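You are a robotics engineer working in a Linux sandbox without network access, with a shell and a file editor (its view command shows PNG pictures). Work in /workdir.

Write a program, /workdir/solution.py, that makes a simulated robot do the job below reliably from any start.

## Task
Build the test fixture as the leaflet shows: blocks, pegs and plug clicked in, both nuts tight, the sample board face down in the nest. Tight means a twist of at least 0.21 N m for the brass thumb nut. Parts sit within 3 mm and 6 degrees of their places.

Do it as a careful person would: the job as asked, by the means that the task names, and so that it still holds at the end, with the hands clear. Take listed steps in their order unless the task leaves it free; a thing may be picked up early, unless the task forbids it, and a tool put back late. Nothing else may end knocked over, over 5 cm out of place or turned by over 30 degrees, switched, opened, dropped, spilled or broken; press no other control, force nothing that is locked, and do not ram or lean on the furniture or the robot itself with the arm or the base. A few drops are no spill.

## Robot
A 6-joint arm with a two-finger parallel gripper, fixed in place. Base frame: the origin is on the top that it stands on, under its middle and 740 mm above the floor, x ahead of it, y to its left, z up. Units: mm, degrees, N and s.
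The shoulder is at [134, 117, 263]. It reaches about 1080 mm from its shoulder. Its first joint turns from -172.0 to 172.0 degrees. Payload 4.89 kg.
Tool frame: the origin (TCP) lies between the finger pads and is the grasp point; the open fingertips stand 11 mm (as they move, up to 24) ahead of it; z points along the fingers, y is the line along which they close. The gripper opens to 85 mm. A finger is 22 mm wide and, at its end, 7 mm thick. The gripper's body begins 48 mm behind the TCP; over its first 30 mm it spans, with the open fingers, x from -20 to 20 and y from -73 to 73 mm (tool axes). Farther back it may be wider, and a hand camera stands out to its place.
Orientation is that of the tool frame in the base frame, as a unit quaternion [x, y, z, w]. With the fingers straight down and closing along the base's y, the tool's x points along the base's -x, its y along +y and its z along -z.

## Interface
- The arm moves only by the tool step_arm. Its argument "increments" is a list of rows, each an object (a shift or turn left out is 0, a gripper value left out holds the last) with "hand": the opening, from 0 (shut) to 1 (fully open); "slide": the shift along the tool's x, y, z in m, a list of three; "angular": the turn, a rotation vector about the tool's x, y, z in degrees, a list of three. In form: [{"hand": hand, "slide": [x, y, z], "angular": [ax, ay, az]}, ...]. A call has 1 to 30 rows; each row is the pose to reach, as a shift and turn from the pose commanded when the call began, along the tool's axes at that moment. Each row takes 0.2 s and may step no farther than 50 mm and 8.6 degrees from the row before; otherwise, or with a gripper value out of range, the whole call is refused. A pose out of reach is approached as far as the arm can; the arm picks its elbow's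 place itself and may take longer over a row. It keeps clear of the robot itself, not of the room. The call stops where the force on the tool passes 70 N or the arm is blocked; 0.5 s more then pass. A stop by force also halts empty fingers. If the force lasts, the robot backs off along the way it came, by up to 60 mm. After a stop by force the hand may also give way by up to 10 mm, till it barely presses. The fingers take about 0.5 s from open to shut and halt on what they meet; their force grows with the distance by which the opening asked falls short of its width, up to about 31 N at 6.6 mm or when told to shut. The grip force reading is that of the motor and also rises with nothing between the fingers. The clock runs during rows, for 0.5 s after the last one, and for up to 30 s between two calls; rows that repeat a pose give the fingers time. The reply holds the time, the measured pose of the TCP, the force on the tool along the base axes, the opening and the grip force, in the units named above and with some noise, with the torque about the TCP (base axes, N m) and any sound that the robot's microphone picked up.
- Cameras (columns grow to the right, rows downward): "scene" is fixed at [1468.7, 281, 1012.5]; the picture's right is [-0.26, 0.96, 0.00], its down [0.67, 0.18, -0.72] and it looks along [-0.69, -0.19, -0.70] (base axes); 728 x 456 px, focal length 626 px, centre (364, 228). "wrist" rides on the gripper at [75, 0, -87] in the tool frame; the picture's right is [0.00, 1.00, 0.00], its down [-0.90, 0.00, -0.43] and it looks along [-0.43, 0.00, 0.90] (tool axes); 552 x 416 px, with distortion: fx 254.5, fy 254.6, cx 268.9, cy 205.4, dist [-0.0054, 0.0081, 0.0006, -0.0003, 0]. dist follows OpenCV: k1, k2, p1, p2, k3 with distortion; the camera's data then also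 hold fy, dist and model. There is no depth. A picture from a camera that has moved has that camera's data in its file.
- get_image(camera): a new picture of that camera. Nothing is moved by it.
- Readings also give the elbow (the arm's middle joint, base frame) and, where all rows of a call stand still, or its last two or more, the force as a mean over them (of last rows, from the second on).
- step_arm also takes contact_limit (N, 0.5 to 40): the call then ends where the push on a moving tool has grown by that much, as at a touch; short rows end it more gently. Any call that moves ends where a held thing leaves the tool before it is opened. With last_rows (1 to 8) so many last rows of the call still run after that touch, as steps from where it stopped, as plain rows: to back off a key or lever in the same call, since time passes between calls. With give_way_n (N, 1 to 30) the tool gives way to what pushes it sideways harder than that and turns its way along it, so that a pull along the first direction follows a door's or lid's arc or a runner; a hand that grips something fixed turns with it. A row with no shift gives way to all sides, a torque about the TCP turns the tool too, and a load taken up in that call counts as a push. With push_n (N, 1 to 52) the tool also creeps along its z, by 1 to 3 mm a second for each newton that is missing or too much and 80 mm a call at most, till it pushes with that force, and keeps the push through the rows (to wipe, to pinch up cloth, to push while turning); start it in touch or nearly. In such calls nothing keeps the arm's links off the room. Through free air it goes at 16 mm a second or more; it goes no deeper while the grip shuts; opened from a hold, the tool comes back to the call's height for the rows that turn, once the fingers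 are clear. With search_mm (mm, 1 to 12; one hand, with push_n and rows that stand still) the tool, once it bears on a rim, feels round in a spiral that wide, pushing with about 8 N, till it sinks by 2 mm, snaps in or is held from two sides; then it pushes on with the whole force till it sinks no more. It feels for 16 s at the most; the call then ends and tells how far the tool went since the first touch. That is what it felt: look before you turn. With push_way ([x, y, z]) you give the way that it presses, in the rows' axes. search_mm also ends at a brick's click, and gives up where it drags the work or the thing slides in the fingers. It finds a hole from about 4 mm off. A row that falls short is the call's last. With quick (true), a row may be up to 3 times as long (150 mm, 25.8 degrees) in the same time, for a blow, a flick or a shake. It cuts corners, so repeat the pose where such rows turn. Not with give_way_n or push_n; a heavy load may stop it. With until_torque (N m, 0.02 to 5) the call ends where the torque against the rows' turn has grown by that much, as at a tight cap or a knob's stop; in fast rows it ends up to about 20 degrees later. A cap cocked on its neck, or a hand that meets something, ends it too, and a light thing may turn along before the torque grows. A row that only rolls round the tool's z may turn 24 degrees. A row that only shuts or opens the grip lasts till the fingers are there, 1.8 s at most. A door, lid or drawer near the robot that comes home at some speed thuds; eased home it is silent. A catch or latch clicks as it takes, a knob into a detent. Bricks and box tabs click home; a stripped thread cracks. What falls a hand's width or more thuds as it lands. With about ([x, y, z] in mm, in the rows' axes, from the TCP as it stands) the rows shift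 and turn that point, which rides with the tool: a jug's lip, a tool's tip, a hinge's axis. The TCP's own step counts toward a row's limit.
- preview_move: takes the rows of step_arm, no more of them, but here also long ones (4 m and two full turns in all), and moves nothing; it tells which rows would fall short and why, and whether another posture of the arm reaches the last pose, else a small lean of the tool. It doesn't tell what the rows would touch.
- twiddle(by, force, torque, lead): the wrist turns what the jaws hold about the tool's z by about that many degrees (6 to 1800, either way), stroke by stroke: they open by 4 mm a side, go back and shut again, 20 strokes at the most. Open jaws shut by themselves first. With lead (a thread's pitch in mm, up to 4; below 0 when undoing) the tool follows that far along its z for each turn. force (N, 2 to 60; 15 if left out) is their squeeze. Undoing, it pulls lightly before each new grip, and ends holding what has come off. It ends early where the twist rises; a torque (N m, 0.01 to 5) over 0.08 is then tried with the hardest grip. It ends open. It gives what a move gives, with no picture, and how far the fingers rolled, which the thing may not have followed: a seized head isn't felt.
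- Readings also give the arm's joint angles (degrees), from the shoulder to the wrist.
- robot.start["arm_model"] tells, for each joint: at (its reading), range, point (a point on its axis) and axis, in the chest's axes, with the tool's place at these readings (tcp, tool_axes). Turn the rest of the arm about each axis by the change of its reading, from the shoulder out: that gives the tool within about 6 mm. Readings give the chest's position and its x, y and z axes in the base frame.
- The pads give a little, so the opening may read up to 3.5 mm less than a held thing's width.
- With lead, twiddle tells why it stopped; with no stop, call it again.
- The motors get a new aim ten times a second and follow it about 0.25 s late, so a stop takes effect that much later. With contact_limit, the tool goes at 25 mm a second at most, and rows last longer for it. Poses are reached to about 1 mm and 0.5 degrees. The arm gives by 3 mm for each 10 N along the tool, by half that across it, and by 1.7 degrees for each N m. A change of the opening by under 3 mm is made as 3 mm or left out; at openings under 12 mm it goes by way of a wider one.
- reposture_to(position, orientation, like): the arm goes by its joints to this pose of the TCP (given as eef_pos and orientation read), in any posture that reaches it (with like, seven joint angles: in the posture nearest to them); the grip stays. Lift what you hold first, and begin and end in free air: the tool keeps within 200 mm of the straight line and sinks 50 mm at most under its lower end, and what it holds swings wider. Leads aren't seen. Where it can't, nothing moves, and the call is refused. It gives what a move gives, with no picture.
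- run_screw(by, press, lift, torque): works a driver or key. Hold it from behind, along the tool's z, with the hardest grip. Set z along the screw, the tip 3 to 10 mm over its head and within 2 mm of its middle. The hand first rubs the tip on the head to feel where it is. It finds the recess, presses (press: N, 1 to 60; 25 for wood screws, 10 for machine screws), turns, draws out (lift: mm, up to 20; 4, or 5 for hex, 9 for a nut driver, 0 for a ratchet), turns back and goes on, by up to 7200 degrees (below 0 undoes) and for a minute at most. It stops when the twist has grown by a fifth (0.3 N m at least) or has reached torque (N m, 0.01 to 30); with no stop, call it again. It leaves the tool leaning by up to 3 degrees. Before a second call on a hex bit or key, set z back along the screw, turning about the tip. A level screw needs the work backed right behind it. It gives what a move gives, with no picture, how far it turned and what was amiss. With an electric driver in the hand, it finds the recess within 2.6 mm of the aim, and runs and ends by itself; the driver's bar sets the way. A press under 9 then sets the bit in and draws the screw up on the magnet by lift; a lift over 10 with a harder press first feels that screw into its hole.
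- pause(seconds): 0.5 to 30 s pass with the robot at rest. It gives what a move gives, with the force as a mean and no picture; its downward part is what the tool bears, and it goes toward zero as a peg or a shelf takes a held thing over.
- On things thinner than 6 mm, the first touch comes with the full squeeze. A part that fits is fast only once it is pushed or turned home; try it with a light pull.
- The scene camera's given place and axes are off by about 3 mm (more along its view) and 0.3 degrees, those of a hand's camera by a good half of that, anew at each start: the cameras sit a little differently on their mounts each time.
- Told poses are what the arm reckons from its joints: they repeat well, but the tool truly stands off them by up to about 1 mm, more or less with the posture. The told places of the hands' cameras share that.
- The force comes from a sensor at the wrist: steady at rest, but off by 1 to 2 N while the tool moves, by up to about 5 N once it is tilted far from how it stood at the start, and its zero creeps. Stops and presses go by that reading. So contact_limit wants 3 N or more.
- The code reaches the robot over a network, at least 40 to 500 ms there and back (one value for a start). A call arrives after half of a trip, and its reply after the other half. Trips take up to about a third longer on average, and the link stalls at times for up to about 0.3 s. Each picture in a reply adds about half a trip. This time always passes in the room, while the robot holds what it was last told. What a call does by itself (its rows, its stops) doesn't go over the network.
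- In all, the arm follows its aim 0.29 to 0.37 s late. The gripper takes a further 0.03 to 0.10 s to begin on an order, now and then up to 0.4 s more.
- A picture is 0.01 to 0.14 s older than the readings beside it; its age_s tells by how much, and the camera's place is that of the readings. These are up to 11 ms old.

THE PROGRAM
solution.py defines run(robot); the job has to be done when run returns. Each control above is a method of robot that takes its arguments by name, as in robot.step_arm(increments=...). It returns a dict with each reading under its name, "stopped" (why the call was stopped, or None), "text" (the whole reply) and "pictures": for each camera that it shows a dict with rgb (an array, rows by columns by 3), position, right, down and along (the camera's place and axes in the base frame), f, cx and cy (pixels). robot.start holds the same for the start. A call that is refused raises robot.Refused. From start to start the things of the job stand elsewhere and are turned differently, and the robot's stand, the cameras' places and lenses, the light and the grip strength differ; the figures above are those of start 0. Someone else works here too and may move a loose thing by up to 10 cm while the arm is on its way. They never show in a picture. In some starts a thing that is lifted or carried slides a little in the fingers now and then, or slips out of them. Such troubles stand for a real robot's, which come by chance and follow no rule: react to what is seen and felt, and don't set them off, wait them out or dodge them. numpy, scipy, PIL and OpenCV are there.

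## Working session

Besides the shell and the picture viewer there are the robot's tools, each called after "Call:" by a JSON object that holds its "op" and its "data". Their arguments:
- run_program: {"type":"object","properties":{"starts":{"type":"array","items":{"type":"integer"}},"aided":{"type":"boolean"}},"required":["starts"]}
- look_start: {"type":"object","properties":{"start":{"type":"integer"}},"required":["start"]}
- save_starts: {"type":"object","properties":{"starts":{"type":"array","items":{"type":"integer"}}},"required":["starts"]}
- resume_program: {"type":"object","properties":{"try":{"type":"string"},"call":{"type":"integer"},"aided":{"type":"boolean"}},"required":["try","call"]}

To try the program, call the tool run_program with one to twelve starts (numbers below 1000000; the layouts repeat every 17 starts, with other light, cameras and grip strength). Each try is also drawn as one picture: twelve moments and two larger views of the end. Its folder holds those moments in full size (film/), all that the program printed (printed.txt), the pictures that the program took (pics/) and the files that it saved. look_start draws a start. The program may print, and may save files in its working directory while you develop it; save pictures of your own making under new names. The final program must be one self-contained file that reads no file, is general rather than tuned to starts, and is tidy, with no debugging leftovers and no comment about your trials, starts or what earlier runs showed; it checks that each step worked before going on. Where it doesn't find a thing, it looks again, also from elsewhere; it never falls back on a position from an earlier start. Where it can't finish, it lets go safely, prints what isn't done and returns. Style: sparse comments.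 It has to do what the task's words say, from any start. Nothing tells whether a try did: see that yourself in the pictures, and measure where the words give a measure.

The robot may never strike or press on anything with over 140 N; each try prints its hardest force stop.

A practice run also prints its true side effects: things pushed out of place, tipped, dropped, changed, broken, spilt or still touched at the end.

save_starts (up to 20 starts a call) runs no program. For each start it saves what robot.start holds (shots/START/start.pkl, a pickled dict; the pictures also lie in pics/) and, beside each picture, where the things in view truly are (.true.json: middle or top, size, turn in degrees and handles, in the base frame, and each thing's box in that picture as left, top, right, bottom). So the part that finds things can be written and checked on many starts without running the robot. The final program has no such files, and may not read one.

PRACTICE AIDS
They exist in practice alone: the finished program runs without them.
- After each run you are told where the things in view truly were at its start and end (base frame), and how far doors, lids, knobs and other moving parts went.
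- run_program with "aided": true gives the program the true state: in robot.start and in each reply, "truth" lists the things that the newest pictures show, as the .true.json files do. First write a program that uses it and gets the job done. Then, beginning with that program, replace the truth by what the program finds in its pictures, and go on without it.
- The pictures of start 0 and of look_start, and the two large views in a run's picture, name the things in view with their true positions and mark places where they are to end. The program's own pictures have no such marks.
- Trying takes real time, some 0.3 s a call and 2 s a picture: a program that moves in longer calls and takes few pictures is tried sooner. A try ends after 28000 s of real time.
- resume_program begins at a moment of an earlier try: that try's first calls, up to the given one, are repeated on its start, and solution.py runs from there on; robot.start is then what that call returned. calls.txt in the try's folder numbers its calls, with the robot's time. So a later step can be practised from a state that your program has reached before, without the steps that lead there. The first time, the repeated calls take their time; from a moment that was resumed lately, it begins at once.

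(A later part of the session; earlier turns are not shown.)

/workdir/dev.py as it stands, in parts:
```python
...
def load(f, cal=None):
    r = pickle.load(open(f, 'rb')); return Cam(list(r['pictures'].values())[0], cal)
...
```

Call:
{"op": "run_program", "data": {"starts": [248,249,250,251,252,253,254,255,256,257,258,263]}}

```text
start 248: the program ran to its end; ended at 926 s after 349 calls; force stops 0; side effects: none; picture: runs/059_start248/film.png
truly, at the start (base frame, mm): nest plate middle [625.0, 326.0, 16.0], turned 36.0 degrees; green spring middle [731.0, 171.0, 19.0], turned 46.0 degrees; green spring middle [759.0, 199.0, 19.0], turned 46.0 degrees; green spring middle [787.0, 228.0, 19.0], turned 46.0 degrees; green spring middle [815.0, 257.0, 19.0], turned 46.0 degrees; sample board middle [208.0, -147.0, 19.0], turned -58.0 degrees; red probe block middle [337.0, -210.0, 23.0], turned 63.0 degrees; yellow probe block middle [372.0, -142.0, 23.0], turned 63.0 degrees; blue probe block middle [302.0, -277.0, 23.0], turned 63.0 degrees; coil coupler middle [320.0, -243.0, 19.0], turned 63.0 degrees; brass thumb nut middle [883.0, 255.0, 21.0], turned 46.0 degrees; brass thumb nut middle [847.0, 290.0, 21.0], turned 46.0 degrees; white guide peg middle [767.0, 136.0, 18.0], turned 46.0 degrees; white guide peg middle [795.0, 164.0, 18.0], turned 46.0 degrees; white guide peg middle [822.0, 193.0, 18.0], turned 46.0 degrees; white guide peg middle [850.0, 222.0, 18.0], turned 46.0 degrees
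truly, at the end (base frame, mm): nest plate middle [452.0, 70.0, 72.0], turned 45.0 degrees; green spring middle [361.0, 49.0, 45.0], turned 45.0 degrees; green spring middle [474.0, 163.0, 45.0], turned 50.0 degrees; sample board middle [453.0, 69.0, 71.0], turned 135.0 degrees; yellow probe block middle [444.0, 62.0, 43.0], turned 45.0 degrees; brass thumb nut middle [431.0, -21.0, 73.0], turned 22.0 degrees; brass thumb nut middle [474.0, 163.0, 73.0], turned 19.0 degrees; white guide peg middle [406.0, 75.0, 71.0], turned 45.0 degrees; white guide peg middle [456.0, 24.0, 71.0], turned -135.0 degrees; white guide peg middle [460.0, 105.0, 71.0], turned 45.0 degrees; white guide peg middle [499.0, 66.0, 71.0], turned 45.0 degrees; coding plug middle [540.0, 159.0, 47.0], turned 45.0 degrees; leaflet middle [312.0, 330.0, 133.0], turned 44.0 degrees
The fixture is built.

start 249: the program ran to its end; ended at 1006 s after 402 calls; force stops 0; side effects: none; picture: runs/059_start249/film.png
truly, at the start (base frame, mm): nest plate middle [306.0, -174.0, 16.0], turned 97.0 degrees; green spring middle [436.0, -335.0, 19.0], turned 92.0 degrees; green spring middle [435.0, -295.0, 19.0], turned 92.0 degrees; green spring middle [433.0, -255.0, 19.0], turned 92.0 degrees; green spring middle [432.0, -215.0, 19.0], turned 92.0 degrees; sample board middle [239.0, -713.0, 19.0], turned 10.0 degrees; red probe block middle [367.0, -775.0, 23.0], turned 99.0 degrees; yellow probe block middle [355.0, -700.0, 23.0], turned 99.0 degrees; blue probe block middle [379.0, -850.0, 23.0], turned 99.0 degrees; coil coupler middle [373.0, -813.0, 19.0], turned 99.0 degrees; brass thumb nut middle [481.0, -167.0, 21.0], turned 92.0 degrees; brass thumb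 nut middle [431.0, -168.0, 21.0], turned 92.0 degrees; white guide peg middle [486.0, -333.0, 18.0], turned 92.0 degrees; white guide peg middle [484.0, -293.0, 18.0], turned 92.0 degrees; white guide peg middle [483.0, -253.0, 18.0], turned 92.0 degrees; white guide peg middle [482.0, -214.0, 18.0], turned 92.0 degrees
truly, at the end (base frame, mm): nest plate middle [320.0, -480.0, 72.0], turned 90.0 degrees; green spring middle [370.0, -400.0, 45.0], turned 101.0 degrees; green spring middle [270.0, -400.0, 45.0], turned 100.0 degrees; sample board middle [319.0, -480.0, 71.0], turned 180.0 degrees; brass thumb nut middle [370.0, -560.0, 73.0], turned 3.0 degrees; brass thumb nut middle [270.0, -400.0, 73.0], turned 63.0 degrees; white guide peg middle [284.0, -510.0, 71.0], turned 90.0 degrees; white guide peg middle [356.0, -510.0, 72.0], turned -89.0 degrees; white guide peg middle [301.0, -450.0, 71.0], turned 1.0 degrees; white guide peg middle [356.0, -450.0, 71.0], turned 90.0 degrees; coding plug middle [320.0, -356.0, 47.0], turned 90.0 degrees; leaflet middle [60.0, -604.0, 133.0], turned 98.0 degrees; sample rest middle [239.0, -713.0, 7.0], turned 100.0 degrees; spring holder middle [458.0, -249.0, 7.0], turned 92.0 degrees; probe block holder middle [367.0, -775.0, 7.0], turned 99.0 degrees
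The fixture is built.

start 250: the program ran to its end; ended at 1036 s after 417 calls; force stops 0; side effects: none; picture: runs/059_start250/film.png
truly, at the start (base frame, mm): nest plate middle [651.0, 398.0, 16.0], turned 50.0 degrees; green spring middle [711.0, 247.0, 19.0], turned 27.0 degrees; green spring middle [746.0, 265.0, 19.0], turned 27.0 degrees; green spring middle [782.0, 283.0, 19.0], turned 27.0 degrees; green spring middle [818.0, 301.0, 19.0], turned 27.0 degrees; sample board middle [271.0, -79.0, 19.0], turned -61.0 degrees; red probe block middle [393.0, -177.0, 23.0], turned 64.0 degrees; yellow probe block middle [427.0, -109.0, 23.0], turned 64.0 degrees; blue probe block middle [359.0, -245.0, 23.0], turned 64.0 degrees; coil coupler middle [376.0, -211.0, 19.0], turned 64.0 degrees; brass thumb nut middle [882.0, 277.0, 21.0], turned 27.0 degrees; brass thumb nut middle [860.0, 322.0, 21.0], turned 27.0 degrees; white guide peg middle [733.0, 202.0, 18.0], turned 27.0 degrees; white guide peg middle [769.0, 220.0, 18.0], turned 27.0 degrees; white guide peg middle [805.0, 238.0, 18.0], turned 27.0 degrees; white guide peg middle [840.0, 256.0, 18.0], turned 27.0 degrees
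truly, at the end (base frame, mm): nest plate middle [452.0, 70.0, 72.0], turned 45.0 degrees; green spring middle [361.0, 49.0, 45.0], turned 45.0 degrees; green spring middle [544.0, 91.0, 45.0], turned 45.0 degrees; green spring middle [474.0, 163.0, 45.0], turned 44.0 degrees; sample board middle [453.0, 70.0, 71.0], turned 135.0 degrees; brass thumb nut middle [431.0, -21.0, 73.0], turned 18.0 degrees; brass thumb nut middle [474.0, 163.0, 73.0], turned 16.0 degrees; white guide peg middle [406.0, 74.0, 71.0], turned -45.0 degrees; white guide peg middle [456.0, 24.0, 71.0], turned -133.0 degrees; white guide peg middle [460.0, 105.0, 71.0], turned 45.0 degrees; white guide peg middle [499.0, 66.0, 71.0], turned -45.0 degrees; coding plug middle [541.0, 158.0, 47.0], turned 45.0 degrees; leaflet middle [303.0, 256.0, 133.0], turned 56.0 degrees
The fixture is built.

start 251: the program ran to its end; ended at 967 s after 374 calls; force stops 0; side effects: none; picture: runs/059_start251/film.png
truly, at the start (base frame, mm): nest plate middle [674.0, 328.0, 16.0], turned 30.0 degrees; green spring middle [703.0, 166.0, 19.0], turned 47.0 degrees; green spring middle [730.0, 195.0, 19.0], turned 47.0 degrees; green spring middle [758.0, 224.0, 19.0], turned 47.0 degrees; green spring middle [785.0, 254.0, 19.0], turned 47.0 degrees; sample board middle [323.0, -110.0, 19.0], turned -83.0 degrees; red probe block middle [357.0, -249.0, 23.0], turned 40.0 degrees; yellow probe block middle [416.0, -200.0, 23.0], turned 40.0 degrees; blue probe block middle [299.0, -298.0, 23.0], turned 40.0 degrees; coil coupler middle [328.0, -273.0, 19.0], turned 40.0 degrees; brass thumb nut middle [854.0, 254.0, 21.0], turned 47.0 degrees; brass thumb nut middle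 [817.0, 288.0, 21.0], turned 47.0 degrees; white guide peg middle [740.0, 132.0, 18.0], turned 47.0 degrees; white guide peg middle [767.0, 161.0, 18.0], turned 47.0 degrees; white guide peg middle [794.0, 190.0, 18.0], turned 47.0 degrees; white guide peg middle [822.0, 219.0, 18.0], turned 47.0 degrees
truly, at the end (base frame, mm): nest plate middle [453.0, 70.0, 72.0], turned 45.0 degrees; green spring middle [360.0, 49.0, 45.0], turned 45.0 degrees; green spring middle [544.0, 92.0, 45.0], turned 45.0 degrees; green spring middle [474.0, 162.0, 45.0], turned 45.0 degrees; sample board middle [452.0, 70.0, 71.0], turned 135.0 degrees; brass thumb nut middle [431.0, -21.0, 73.0], turned 22.0 degrees; brass thumb nut middle [474.0, 163.0, 73.0], turned -60.0 degrees; white guide peg middle [406.0, 74.0, 71.0], turned 45.0 degrees; white guide peg middle [457.0, 23.0, 71.0], turned -134.0 degrees; white guide peg middle [461.0, 104.0, 71.0], turned 45.0 degrees; white guide peg middle [499.0, 66.0, 71.0], turned 45.0 degrees; coding plug middle [540.0, 158.0, 47.0], turned 45.0 degrees; leaflet middle [310.0, 210.0, 133.0], turned 48.0 degrees
The fixture is built.

start 252: the program ran to its end; ended at 916 s after 358 calls; force stops 0; side effects: none; picture: runs/059_start252/film.png
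truly, at the start (base frame, mm): nest plate middle [632.0, 394.0, 16.0], turned 60.0 degrees; green spring middle [650.0, 205.0, 19.0], turned 25.0 degrees; green spring middle [686.0, 222.0, 19.0], turned 25.0 degrees; green spring middle [723.0, 239.0, 19.0], turned 25.0 degrees; green spring middle [759.0, 256.0, 19.0], turned 25.0 degrees; sample board middle [251.0, -43.0, 19.0], turned -39.0 degrees; red probe block middle [331.0, -139.0, 23.0], turned 38.0 degrees; yellow probe block middle [391.0, -92.0, 23.0], turned 38.0 degrees; blue probe block middle [271.0, -186.0, 23.0], turned 38.0 degrees; coil coupler middle [301.0, -163.0, 19.0], turned 38.0 degrees; brass thumb nut middle [823.0, 231.0, 21.0], turned 25.0 degrees; brass thumb nut middle [801.0, 276.0, 21.0], turned 25.0 degrees; white guide peg middle [671.0, 160.0, 18.0], turned 25.0 degrees; white guide peg middle [707.0, 177.0, 18.0], turned 25.0 degrees; white guide peg middle [744.0, 194.0, 18.0], turned 25.0 degrees; white guide peg middle [780.0, 211.0, 18.0], turned 25.0 degrees
truly, at the end (base frame, mm): nest plate middle [453.0, 70.0, 72.0], turned 45.0 degrees; green spring middle [360.0, 49.0, 45.0], turned 51.0 degrees; green spring middle [545.0, 91.0, 45.0], turned 53.0 degrees; green spring middle [474.0, 163.0, 45.0], turned 52.0 degrees; sample board middle [453.0, 70.0, 71.0], turned 135.0 degrees; brass thumb nut middle [431.0, -21.0, 73.0], turned -41.0 degrees; brass thumb nut middle [474.0, 163.0, 73.0], turned 19.0 degrees; white guide peg middle [406.0, 74.0, 71.0], turned 45.0 degrees; white guide peg middle [457.0, 23.0, 71.0], turned -135.0 degrees; white guide peg middle [460.0, 105.0, 71.0], turned 135.0 degrees; white guide peg middle [499.0, 66.0, 71.0], turned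 135.0 degrees; coding plug middle [540.0, 158.0, 47.0], turned 45.0 degrees; leaflet middle [296.0, 268.0, 133.0], turned 51.0 degrees
The fixture is built.

start 253: the program ran to its end; ended at 923 s after 346 calls; force stops 0; side effects: none; picture: runs/059_start253/film.png
truly, at the start (base frame, mm): nest plate middle [640.0, 324.0, 16.0], turned 44.0 degrees; green spring middle [636.0, 89.0, 19.0], turned 45.0 degrees; green spring middle [664.0, 118.0, 19.0], turned 45.0 degrees; green spring middle [693.0, 146.0, 19.0], turned 45.0 degrees; green spring middle [721.0, 174.0, 19.0], turned 45.0 degrees; sample board middle [238.0, -26.0, 19.0], turned -78.0 degrees; red probe block middle [320.0, -201.0, 23.0], turned 42.0 degrees; yellow probe block middle [376.0, -149.0, 23.0], turned 42.0 degrees; blue probe block middle [264.0, -252.0, 23.0], turned 42.0 degrees; coil coupler middle [292.0, -226.0, 19.0], turned 42.0 degrees; brass thumb nut middle [790.0, 171.0, 21.0], turned 45.0 degrees; brass thumb nut middle [755.0, 207.0, 21.0], turned 45.0 degrees; white guide peg middle [671.0, 54.0, 18.0], turned 45.0 degrees; white guide peg middle [699.0, 82.0, 18.0], turned 45.0 degrees; white guide peg middle [728.0, 110.0, 18.0], turned 45.0 degrees; white guide peg middle [756.0, 138.0, 18.0], turned 45.0 degrees
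truly, at the end (base frame, mm): nest plate middle [452.0, 70.0, 72.0], turned 45.0 degrees; green spring middle [360.0, 49.0, 45.0], turned 45.0 degrees; green spring middle [544.0, 92.0, 45.0], turned 45.0 degrees; green spring middle [474.0, 162.0, 45.0], turned 45.0 degrees; sample board middle [453.0, 70.0, 71.0], turned 135.0 degrees; yellow probe block middle [444.0, 62.0, 43.0], turned 45.0 degrees; brass thumb nut middle [431.0, -21.0, 73.0], turned 20.0 degrees; brass thumb nut middle [474.0, 163.0, 73.0], turned 19.0 degrees; white guide peg middle [406.0, 75.0, 71.0], turned 45.0 degrees; white guide peg middle [456.0, 24.0, 71.0], turned -134.0 degrees; white guide peg middle [460.0, 105.0, 71.0], turned 135.0 degrees; white guide peg middle [499.0, 66.0, 71.0], turned 135.0 degrees; coding plug middle [540.0, 158.0, 47.0], turned 45.0 degrees; leaflet middle [336.0, 299.0, 133.0], turned 41.0 degrees
The fixture is built.

start 254: the program ran to its end; ended at 987 s after 428 calls; force stops 0; side effects: none; picture: runs/059_start254/film.png
truly, at the start (base frame, mm): nest plate middle [668.0, 325.0, 16.0], turned 61.0 degrees; green spring middle [666.0, 113.0, 19.0], turned 46.0 degrees; green spring middle [694.0, 141.0, 19.0], turned 46.0 degrees; green spring middle [722.0, 170.0, 19.0], turned 46.0 degrees; green spring middle [749.0, 199.0, 19.0], turned 46.0 degrees; sample board middle [278.0, -53.0, 19.0], turned -39.0 degrees; red probe block middle [390.0, -195.0, 23.0], turned 39.0 degrees; yellow probe block middle [449.0, -148.0, 23.0], turned 39.0 degrees; blue probe block middle [331.0, -243.0, 23.0], turned 39.0 degrees; coil coupler middle [360.0, -219.0, 19.0], turned 39.0 degrees; brass thumb nut middle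 [818.0, 199.0, 21.0], turned 46.0 degrees; brass thumb nut middle [782.0, 233.0, 21.0], turned 46.0 degrees; white guide peg middle [703.0, 78.0, 18.0], turned 46.0 degrees; white guide peg middle [730.0, 107.0, 18.0], turned 46.0 degrees; white guide peg middle [758.0, 136.0, 18.0], turned 46.0 degrees; white guide peg middle [785.0, 165.0, 18.0], turned 46.0 degrees
truly, at the end (base frame, mm): nest plate middle [452.0, 71.0, 72.0], turned 45.0 degrees; green spring middle [432.0, -22.0, 45.0], turned 45.0 degrees; green spring middle [361.0, 50.0, 45.0], turned 45.0 degrees; green spring middle [544.0, 92.0, 45.0], turned 65.0 degrees; green spring middle [474.0, 162.0, 45.0], turned 45.0 degrees; sample board middle [453.0, 71.0, 71.0], turned 135.0 degrees; brass thumb nut middle [431.0, -21.0, 73.0], turned 18.0 degrees; brass thumb nut middle [474.0, 163.0, 73.0], turned 18.0 degrees; white guide peg middle [406.0, 75.0, 71.0], turned -45.0 degrees; white guide peg middle [456.0, 24.0, 71.0], turned -135.0 degrees; white guide peg middle [460.0, 105.0, 71.0], turned -45.0 degrees; white guide peg middle [499.0, 66.0, 71.0], turned 45.0 degrees; coding plug middle [540.0, 158.0, 47.0], turned 45.0 degrees; leaflet middle [228.0, 306.0, 133.0], turned 33.0 degrees
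The fixture is built.

start 255: the program ran to its end; ended at 938 s after 344 calls; force stops 0; side effects: none; picture: runs/059_start255/film.png
truly, at the start (base frame, mm): nest plate middle [645.0, 337.0, 16.0], turned 25.0 degrees; green spring middle [683.0, 158.0, 19.0], turned 41.0 degrees; green spring middle [713.0, 184.0, 19.0], turned 41.0 degrees; green spring middle [743.0, 210.0, 19.0], turned 41.0 degrees; green spring middle [774.0, 236.0, 19.0], turned 41.0 degrees; sample board middle [284.0, -3.0, 19.0], turned -61.0 degrees; red probe block middle [318.0, -185.0, 23.0], turned 43.0 degrees; yellow probe block middle [374.0, -134.0, 23.0], turned 43.0 degrees; blue probe block middle [262.0, -236.0, 23.0], turned 43.0 degrees; coil coupler middle [290.0, -211.0, 19.0], turned 43.0 degrees; brass thumb nut middle [842.0, 229.0, 21.0], turned 41.0 degrees; brass thumb nut middle [810.0, 267.0, 21.0], turned 41.0 degrees; white guide peg middle [715.0, 120.0, 18.0], turned 41.0 degrees; white guide peg middle [745.0, 146.0, 18.0], turned 41.0 degrees; white guide peg middle [776.0, 172.0, 18.0], turned 41.0 degrees; white guide peg middle [806.0, 198.0, 18.0], turned 41.0 degrees
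truly, at the end (base frame, mm): nest plate middle [452.0, 70.0, 72.0], turned 45.0 degrees; sample board middle [453.0, 71.0, 71.0], turned 135.0 degrees; blue probe block middle [456.0, 74.0, 43.0], turned 45.0 degrees; brass thumb nut middle [431.0, -21.0, 73.0], turned 22.0 degrees; brass thumb nut middle [474.0, 163.0, 73.0], turned 21.0 degrees; white guide peg middle [406.0, 75.0, 71.0], turned 45.0 degrees; white guide peg middle [456.0, 24.0, 71.0], turned -135.0 degrees; white guide peg middle [460.0, 105.0, 71.0], turned 135.0 degrees; white guide peg middle [498.0, 67.0, 71.0], turned 135.0 degrees; coding plug middle [540.0, 158.0, 47.0], turned 45.0 degrees; sample rest middle [284.0, -3.0, 7.0], turned 29.0 degrees; leaflet middle [306.0, 357.0, 133.0], turned 39.0 degrees; probe block holder middle [318.0, -185.0, 7.0], turned 43.0 degrees; spring holder middle [763.0, 194.0, 7.0], turned 41.0 degrees
The fixture is built.

start 256: the program ran to its end; ended at 980 s after 419 calls; force stops 0; side effects: none; picture: runs/059_start256/film.png
truly, at the start (base frame, mm): nest plate middle [286.0, -156.0, 16.0], turned 87.0 degrees; green spring middle [441.0, -330.0, 19.0], turned 92.0 degrees; green spring middle [440.0, -290.0, 19.0], turned 92.0 degrees; green spring middle [439.0, -250.0, 19.0], turned 92.0 degrees; green spring middle [438.0, -210.0, 19.0], turned 92.0 degrees; sample board middle [262.0, -733.0, 19.0], turned 4.0 degrees; red probe block middle [390.0, -760.0, 23.0], turned 113.0 degrees; yellow probe block middle [360.0, -690.0, 23.0], turned 113.0 degrees; blue probe block middle [420.0, -830.0, 23.0], turned 113.0 degrees; coil coupler middle [405.0, -795.0, 19.0], turned 113.0 degrees; brass thumb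 nut middle [486.0, -161.0, 21.0], turned 92.0 degrees; brass thumb nut middle [436.0, -163.0, 21.0], turned 92.0 degrees; white guide peg middle [491.0, -328.0, 18.0], turned 92.0 degrees; white guide peg middle [490.0, -288.0, 18.0], turned 92.0 degrees; white guide peg middle [489.0, -248.0, 18.0], turned 92.0 degrees; white guide peg middle [488.0, -208.0, 18.0], turned 92.0 degrees
truly, at the end (base frame, mm): nest plate middle [320.0, -480.0, 72.0], turned 90.0 degrees; green spring middle [370.0, -400.0, 45.0], turned 60.0 degrees; green spring middle [270.0, -401.0, 45.0], turned 23.0 degrees; sample board middle [320.0, -480.0, 71.0], turned 180.0 degrees; brass thumb nut middle [370.0, -560.0, 73.0], turned 62.0 degrees; brass thumb nut middle [270.0, -400.0, 73.0], turned 64.0 degrees; white guide peg middle [284.0, -510.0, 71.0], turned 90.0 degrees; white guide peg middle [355.0, -510.0, 71.0], turned -90.0 degrees; white guide peg middle [301.0, -450.0, 71.0], turned -180.0 degrees; white guide peg middle [356.0, -450.0, 71.0], turned 0.0 degrees; coding plug middle [320.0, -356.0, 47.0], turned 90.0 degrees; leaflet middle [86.0, -538.0, 133.0], turned 97.0 degrees; spring holder middle [464.0, -244.0, 7.0], turned 92.0 degrees; sample rest middle [262.0, -733.0, 7.0], turned 94.0 degrees; probe block holder middle [390.0, -760.0, 7.0], turned 113.0 degrees
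The fixture is built.

start 257: the program ran to its end; ended at 966 s after 374 calls; force stops 0; side effects: none; picture: runs/059_start257/film.png
truly, at the start (base frame, mm): nest plate middle [622.0, 418.0, 16.0], turned 53.0 degrees; green spring middle [710.0, 179.0, 19.0], turned 63.0 degrees; green spring middle [728.0, 215.0, 19.0], turned 63.0 degrees; green spring middle [746.0, 251.0, 19.0], turned 63.0 degrees; green spring middle [764.0, 286.0, 19.0], turned 63.0 degrees; sample board middle [205.0, -106.0, 19.0], turned -22.0 degrees; red probe block middle [302.0, -199.0, 23.0], turned 64.0 degrees; yellow probe block middle [335.0, -131.0, 23.0], turned 64.0 degrees; blue probe block middle [269.0, -268.0, 23.0], turned 64.0 degrees; coil coupler middle [286.0, -234.0, 19.0], turned 64.0 degrees; brass thumb nut middle [830.0, 306.0, 21.0], turned 63.0 degrees; brass thumb nut middle [785.0, 328.0, 21.0], turned 63.0 degrees; white guide peg middle [754.0, 157.0, 18.0], turned 63.0 degrees; white guide peg middle [772.0, 192.0, 18.0], turned 63.0 degrees; white guide peg middle [790.0, 228.0, 18.0], turned 63.0 degrees; white guide peg middle [808.0, 264.0, 18.0], turned 63.0 degrees
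truly, at the end (base frame, mm): nest plate middle [452.0, 70.0, 72.0], turned 45.0 degrees; green spring middle [360.0, 49.0, 45.0], turned 45.0 degrees; green spring middle [474.0, 163.0, 45.0], turned 45.0 degrees; sample board middle [453.0, 71.0, 71.0], turned 135.0 degrees; yellow probe block middle [444.0, 62.0, 43.0], turned 45.0 degrees; brass thumb nut middle [431.0, -21.0, 73.0], turned 17.0 degrees; brass thumb nut middle [474.0, 163.0, 73.0], turned 22.0 degrees; white guide peg middle [406.0, 74.0, 71.0], turned 45.0 degrees; white guide peg middle [456.0, 24.0, 71.0], turned -135.0 degrees; white guide peg middle [460.0, 105.0, 71.0], turned 135.0 degrees; white guide peg middle [499.0, 66.0, 71.0], turned 135.0 degrees; coding plug middle [540.0, 159.0, 47.0], turned 45.0 degrees; leaflet middle [282.0, 309.0, 133.0], turned 62.0 degrees
The fixture is built.

start 258: the program ran to its end; ended at 859 s after 388 calls; force stops 0; side effects: none; picture: runs/059_start258/film.png
truly, at the start (base frame, mm): nest plate middle [621.0, 417.0, 16.0], turned 65.0 degrees; green spring middle [715.0, 164.0, 19.0], turned 61.0 degrees; green spring middle [734.0, 199.0, 19.0], turned 61.0 degrees; green spring middle [754.0, 234.0, 19.0], turned 61.0 degrees; green spring middle [773.0, 269.0, 19.0], turned 61.0 degrees; sample board middle [271.0, -117.0, 19.0], turned -23.0 degrees; red probe block middle [363.0, -210.0, 23.0], turned 46.0 degrees; yellow probe block middle [416.0, -156.0, 23.0], turned 46.0 degrees; blue probe block middle [310.0, -265.0, 23.0], turned 46.0 degrees; coil coupler middle [337.0, -238.0, 19.0], turned 46.0 degrees; brass thumb nut middle [840.0, 285.0, 21.0], turned 61.0 degrees; brass thumb nut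 middle [796.0, 310.0, 21.0], turned 61.0 degrees; white guide peg middle [758.0, 140.0, 18.0], turned 61.0 degrees; white guide peg middle [778.0, 175.0, 18.0], turned 61.0 degrees; white guide peg middle [797.0, 210.0, 18.0], turned 61.0 degrees; white guide peg middle [817.0, 244.0, 18.0], turned 61.0 degrees
truly, at the end (base frame, mm): nest plate middle [452.0, 70.0, 72.0], turned 45.0 degrees; green spring middle [361.0, 49.0, 45.0], turned 45.0 degrees; green spring middle [545.0, 92.0, 45.0], turned 44.0 degrees; green spring middle [474.0, 163.0, 45.0], turned 45.0 degrees; sample board middle [452.0, 69.0, 71.0], turned 135.0 degrees; yellow probe block middle [444.0, 62.0, 43.0], turned 45.0 degrees; brass thumb nut middle [431.0, -21.0, 73.0], turned 16.0 degrees; brass thumb nut middle [474.0, 163.0, 73.0], turned 20.0 degrees; white guide peg middle [406.0, 74.0, 71.0], turned 45.0 degrees; white guide peg middle [456.0, 24.0, 71.0], turned -134.0 degrees; white guide peg middle [460.0, 104.0, 71.0], turned 45.0 degrees; white guide peg middle [499.0, 66.0, 71.0], turned 45.0 degrees; coding plug middle [540.0, 158.0, 47.0], turned 45.0 degrees; leaflet middle [279.0, 322.0, 133.0], turned 46.0 degrees
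The fixture is built.

start 263: the program ran to its end; ended at 920 s after 407 calls; force stops 0; side effects: none; picture: runs/059_start263/film.png
truly, at the start (base frame, mm): nest plate middle [259.0, -206.0, 16.0], turned 99.0 degrees; green spring middle [425.0, -308.0, 19.0], turned 94.0 degrees; green spring middle [423.0, -268.0, 19.0], turned 94.0 degrees; green spring middle [420.0, -229.0, 19.0], turned 94.0 degrees; green spring middle [417.0, -189.0, 19.0], turned 94.0 degrees; sample board middle [157.0, -648.0, 19.0], turned -7.0 degrees; red probe block middle [367.0, -779.0, 23.0], turned 90.0 degrees; yellow probe block middle [367.0, -703.0, 23.0], turned 90.0 degrees; blue probe block middle [367.0, -855.0, 23.0], turned 90.0 degrees; coil coupler middle [367.0, -817.0, 19.0], turned 90.0 degrees; brass thumb nut middle [463.0, -138.0, 21.0], turned 94.0 degrees; brass thumb nut middle [414.0, -142.0, 21.0], turned 94.0 degrees; white guide peg middle [475.0, -305.0, 18.0], turned 94.0 degrees; white guide peg middle [473.0, -265.0, 18.0], turned 94.0 degrees; white guide peg middle [470.0, -225.0, 18.0], turned 94.0 degrees; white guide peg middle [467.0, -185.0, 18.0], turned 94.0 degrees
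truly, at the end (base frame, mm): nest plate middle [320.0, -481.0, 72.0], turned 90.0 degrees; green spring middle [370.0, -561.0, 45.0], turned 92.0 degrees; sample board middle [320.0, -481.0, 71.0], turned 180.0 degrees; brass thumb nut middle [370.0, -560.0, 73.0], turned 64.0 degrees; brass thumb nut middle [270.0, -400.0, 73.0], turned 64.0 degrees; white guide peg middle [285.0, -511.0, 71.0], turned 90.0 degrees; white guide peg middle [356.0, -511.0, 71.0], turned -90.0 degrees; white guide peg middle [302.0, -451.0, 71.0], turned 0.0 degrees; white guide peg middle [356.0, -451.0, 71.0], turned 0.0 degrees; coding plug middle [320.0, -356.0, 47.0], turned 90.0 degrees; sample rest middle [157.0, -648.0, 7.0], turned 83.0 degrees; leaflet middle [4.0, -494.0, 133.0], turned 88.0 degrees; spring holder middle [444.0, -222.0, 7.0], turned 94.0 degrees; probe block holder middle [367.0, -779.0, 7.0], turned 90.0 degrees
The fixture is built.
```

```bash
cd /workdir; cmp solution.py final_059.py && echo same; for d in runs/059_*; do echo $d pics $(grep -c get_image $d/calls.txt) $(cat $d/printed.txt | tr '\n' ' ' | cut -c1-200); done; for d in runs/056_*; do echo -n "$(grep -c get_image $d/calls.txt) "; done; ls runs/059_start249 runs/059_start249/pics | head -20; head -5 runs/059_start249/calls.txt
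```

```text
same
runs/059_start248 pics 35 The fixture is built.
runs/059_start249 pics 32 The fixture is built.
runs/059_start250 pics 35 The fixture is built.
runs/059_start251 pics 45 The fixture is built.
runs/059_start252 pics 35 The fixture is built.
runs/059_start253 pics 35 The fixture is built.
runs/059_start254 pics 39 The fixture is built.
runs/059_start255 pics 32 The fixture is built.
runs/059_start256 pics 39 The fixture is built.
runs/059_start257 pics 35 The fixture is built.
runs/059_start258 pics 35 The fixture is built.
runs/059_start263 pics 32 The fixture is built.
35 35 32 32 46 35 35 35 40 35 42 35 runs/059_start249:
calls.txt
film
film.png
pics
printed.txt
solution.py

runs/059_start249/pics:
000_scene.json
000_scene.png
000_wrist.json
000_wrist.png
004_wrist.json
004_wrist.png
007_wrist.json
007_wrist.png
011_wrist.json
011_wrist.png
015_wrist.json
1 1.7 s step_arm
2 7.8 s step_arm
3 8.0 s get_image
4 14.4 s step_arm
5 14.7 s get_image
```

View /workdir/runs/059_start249/film.png

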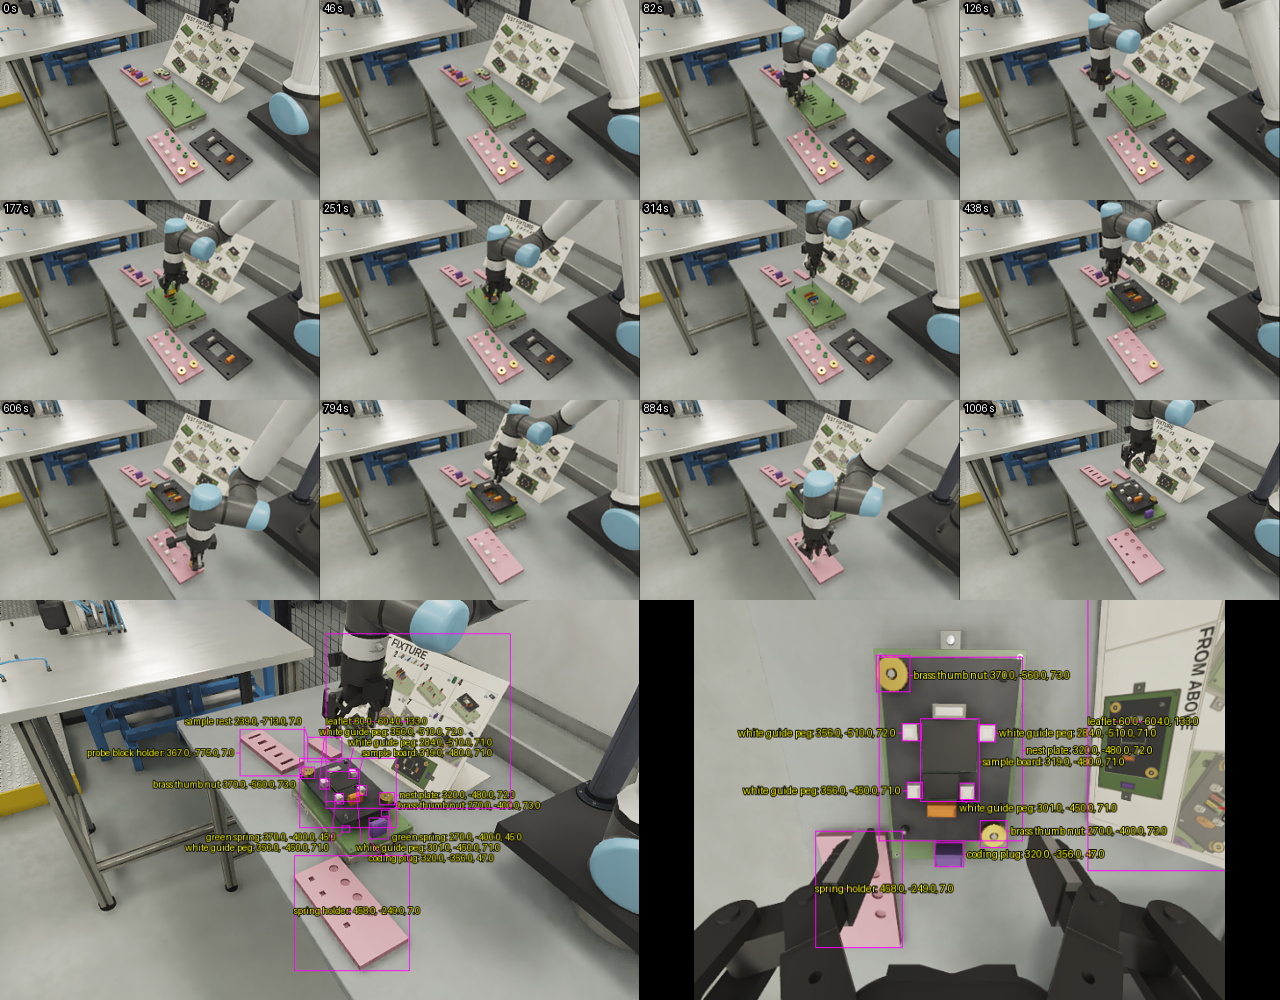

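```bash
cd /workdir; python - <<'E'
import glob,cv2,numpy as np,json
rows=[]
for s in (251,254,256):
    fs=sorted(glob.glob(f'runs/059_start{s}/pics/*_wrist.png'))[1:]
    J=[json.load(open(f[:-3]+'json')) for f in fs]
    al=np.array([j['along'] for j in J]); pos=np.array([j['position'] for j in J])
    n=[int(f.split('/')[-1][:3]) for f in fs]
    idx=[i for i in range(6,len(fs)-2) if n[i+1]-n[i]<=4 and n[i+2]-n[i+1]<=4]
    print(s,[n[i] for i in idx])
    pick=[]
    for i in idx:
        if not pick or i-pick[-1]>2: pick.append(i)
    ims=[]
    for i in pick:
        for k in (i-1,i+1):
            im=cv2.resize(cv2.imread(fs[k]),(400,300)); cv2.putText(im,f'{s}:{n[k]}',(5,20),0,0.7,(0,0,255),2); ims.append(im)
    ims=(ims+[np.zeros((300,400,3),np.uint8)]*4)[:4]
    rows.append(np.hstack(ims))
cv2.imwrite('v/a.png',np.vstack(rows))
E
```

```text
251 [260, 262, 265, 269, 271, 273, 276, 278]
254 [83, 86]
256 [202, 206, 210, 212, 215]
```

View /workdir/v/a.png

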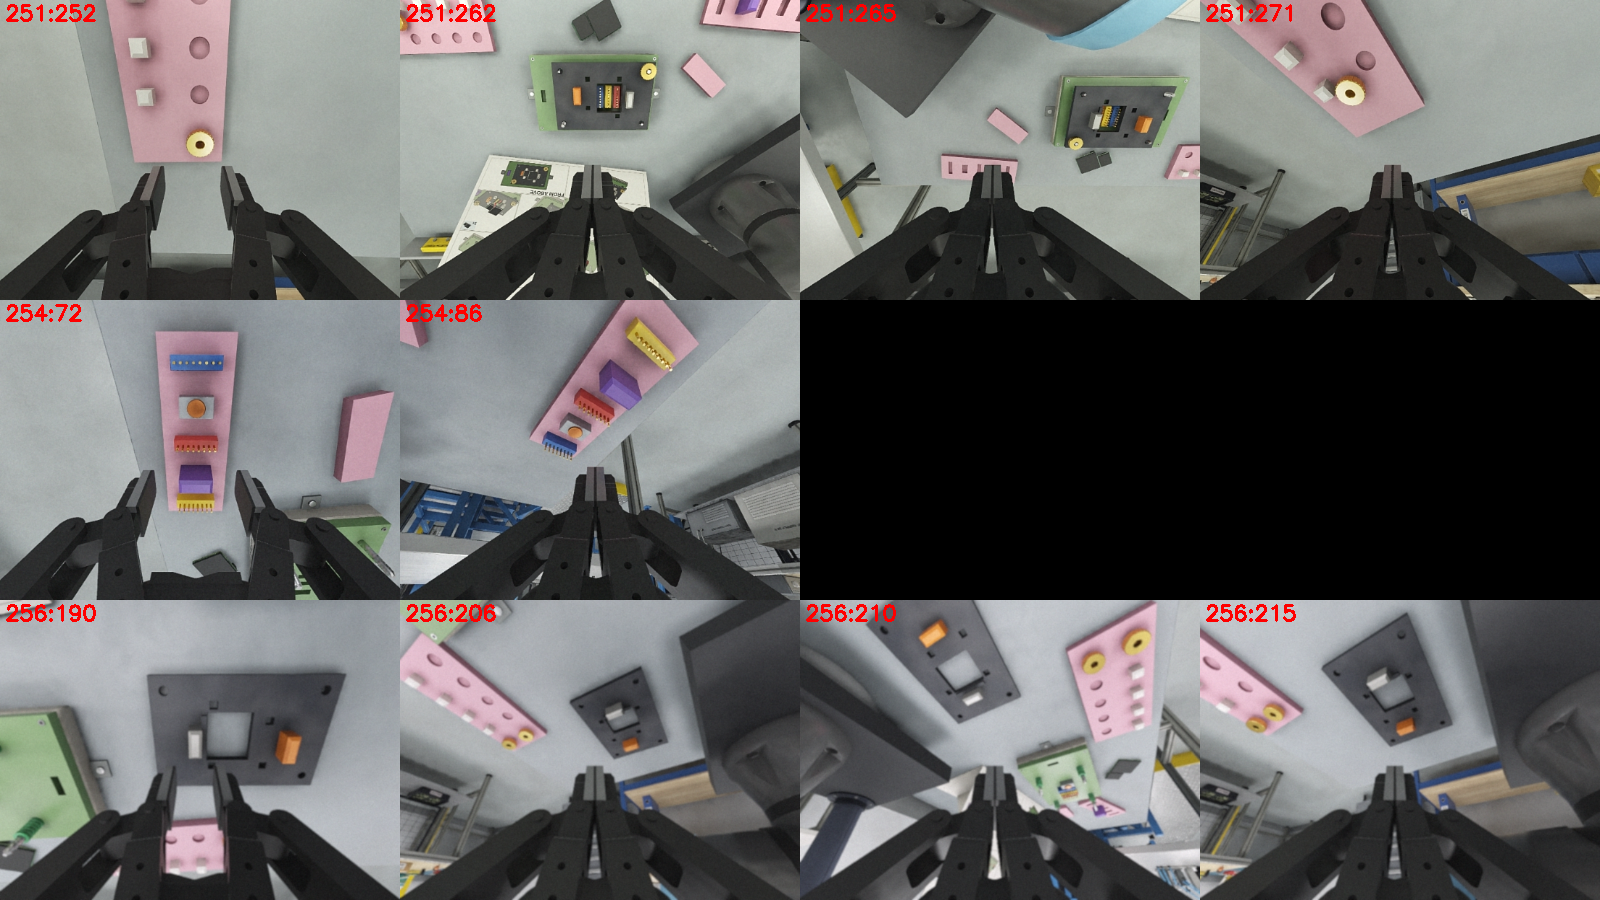

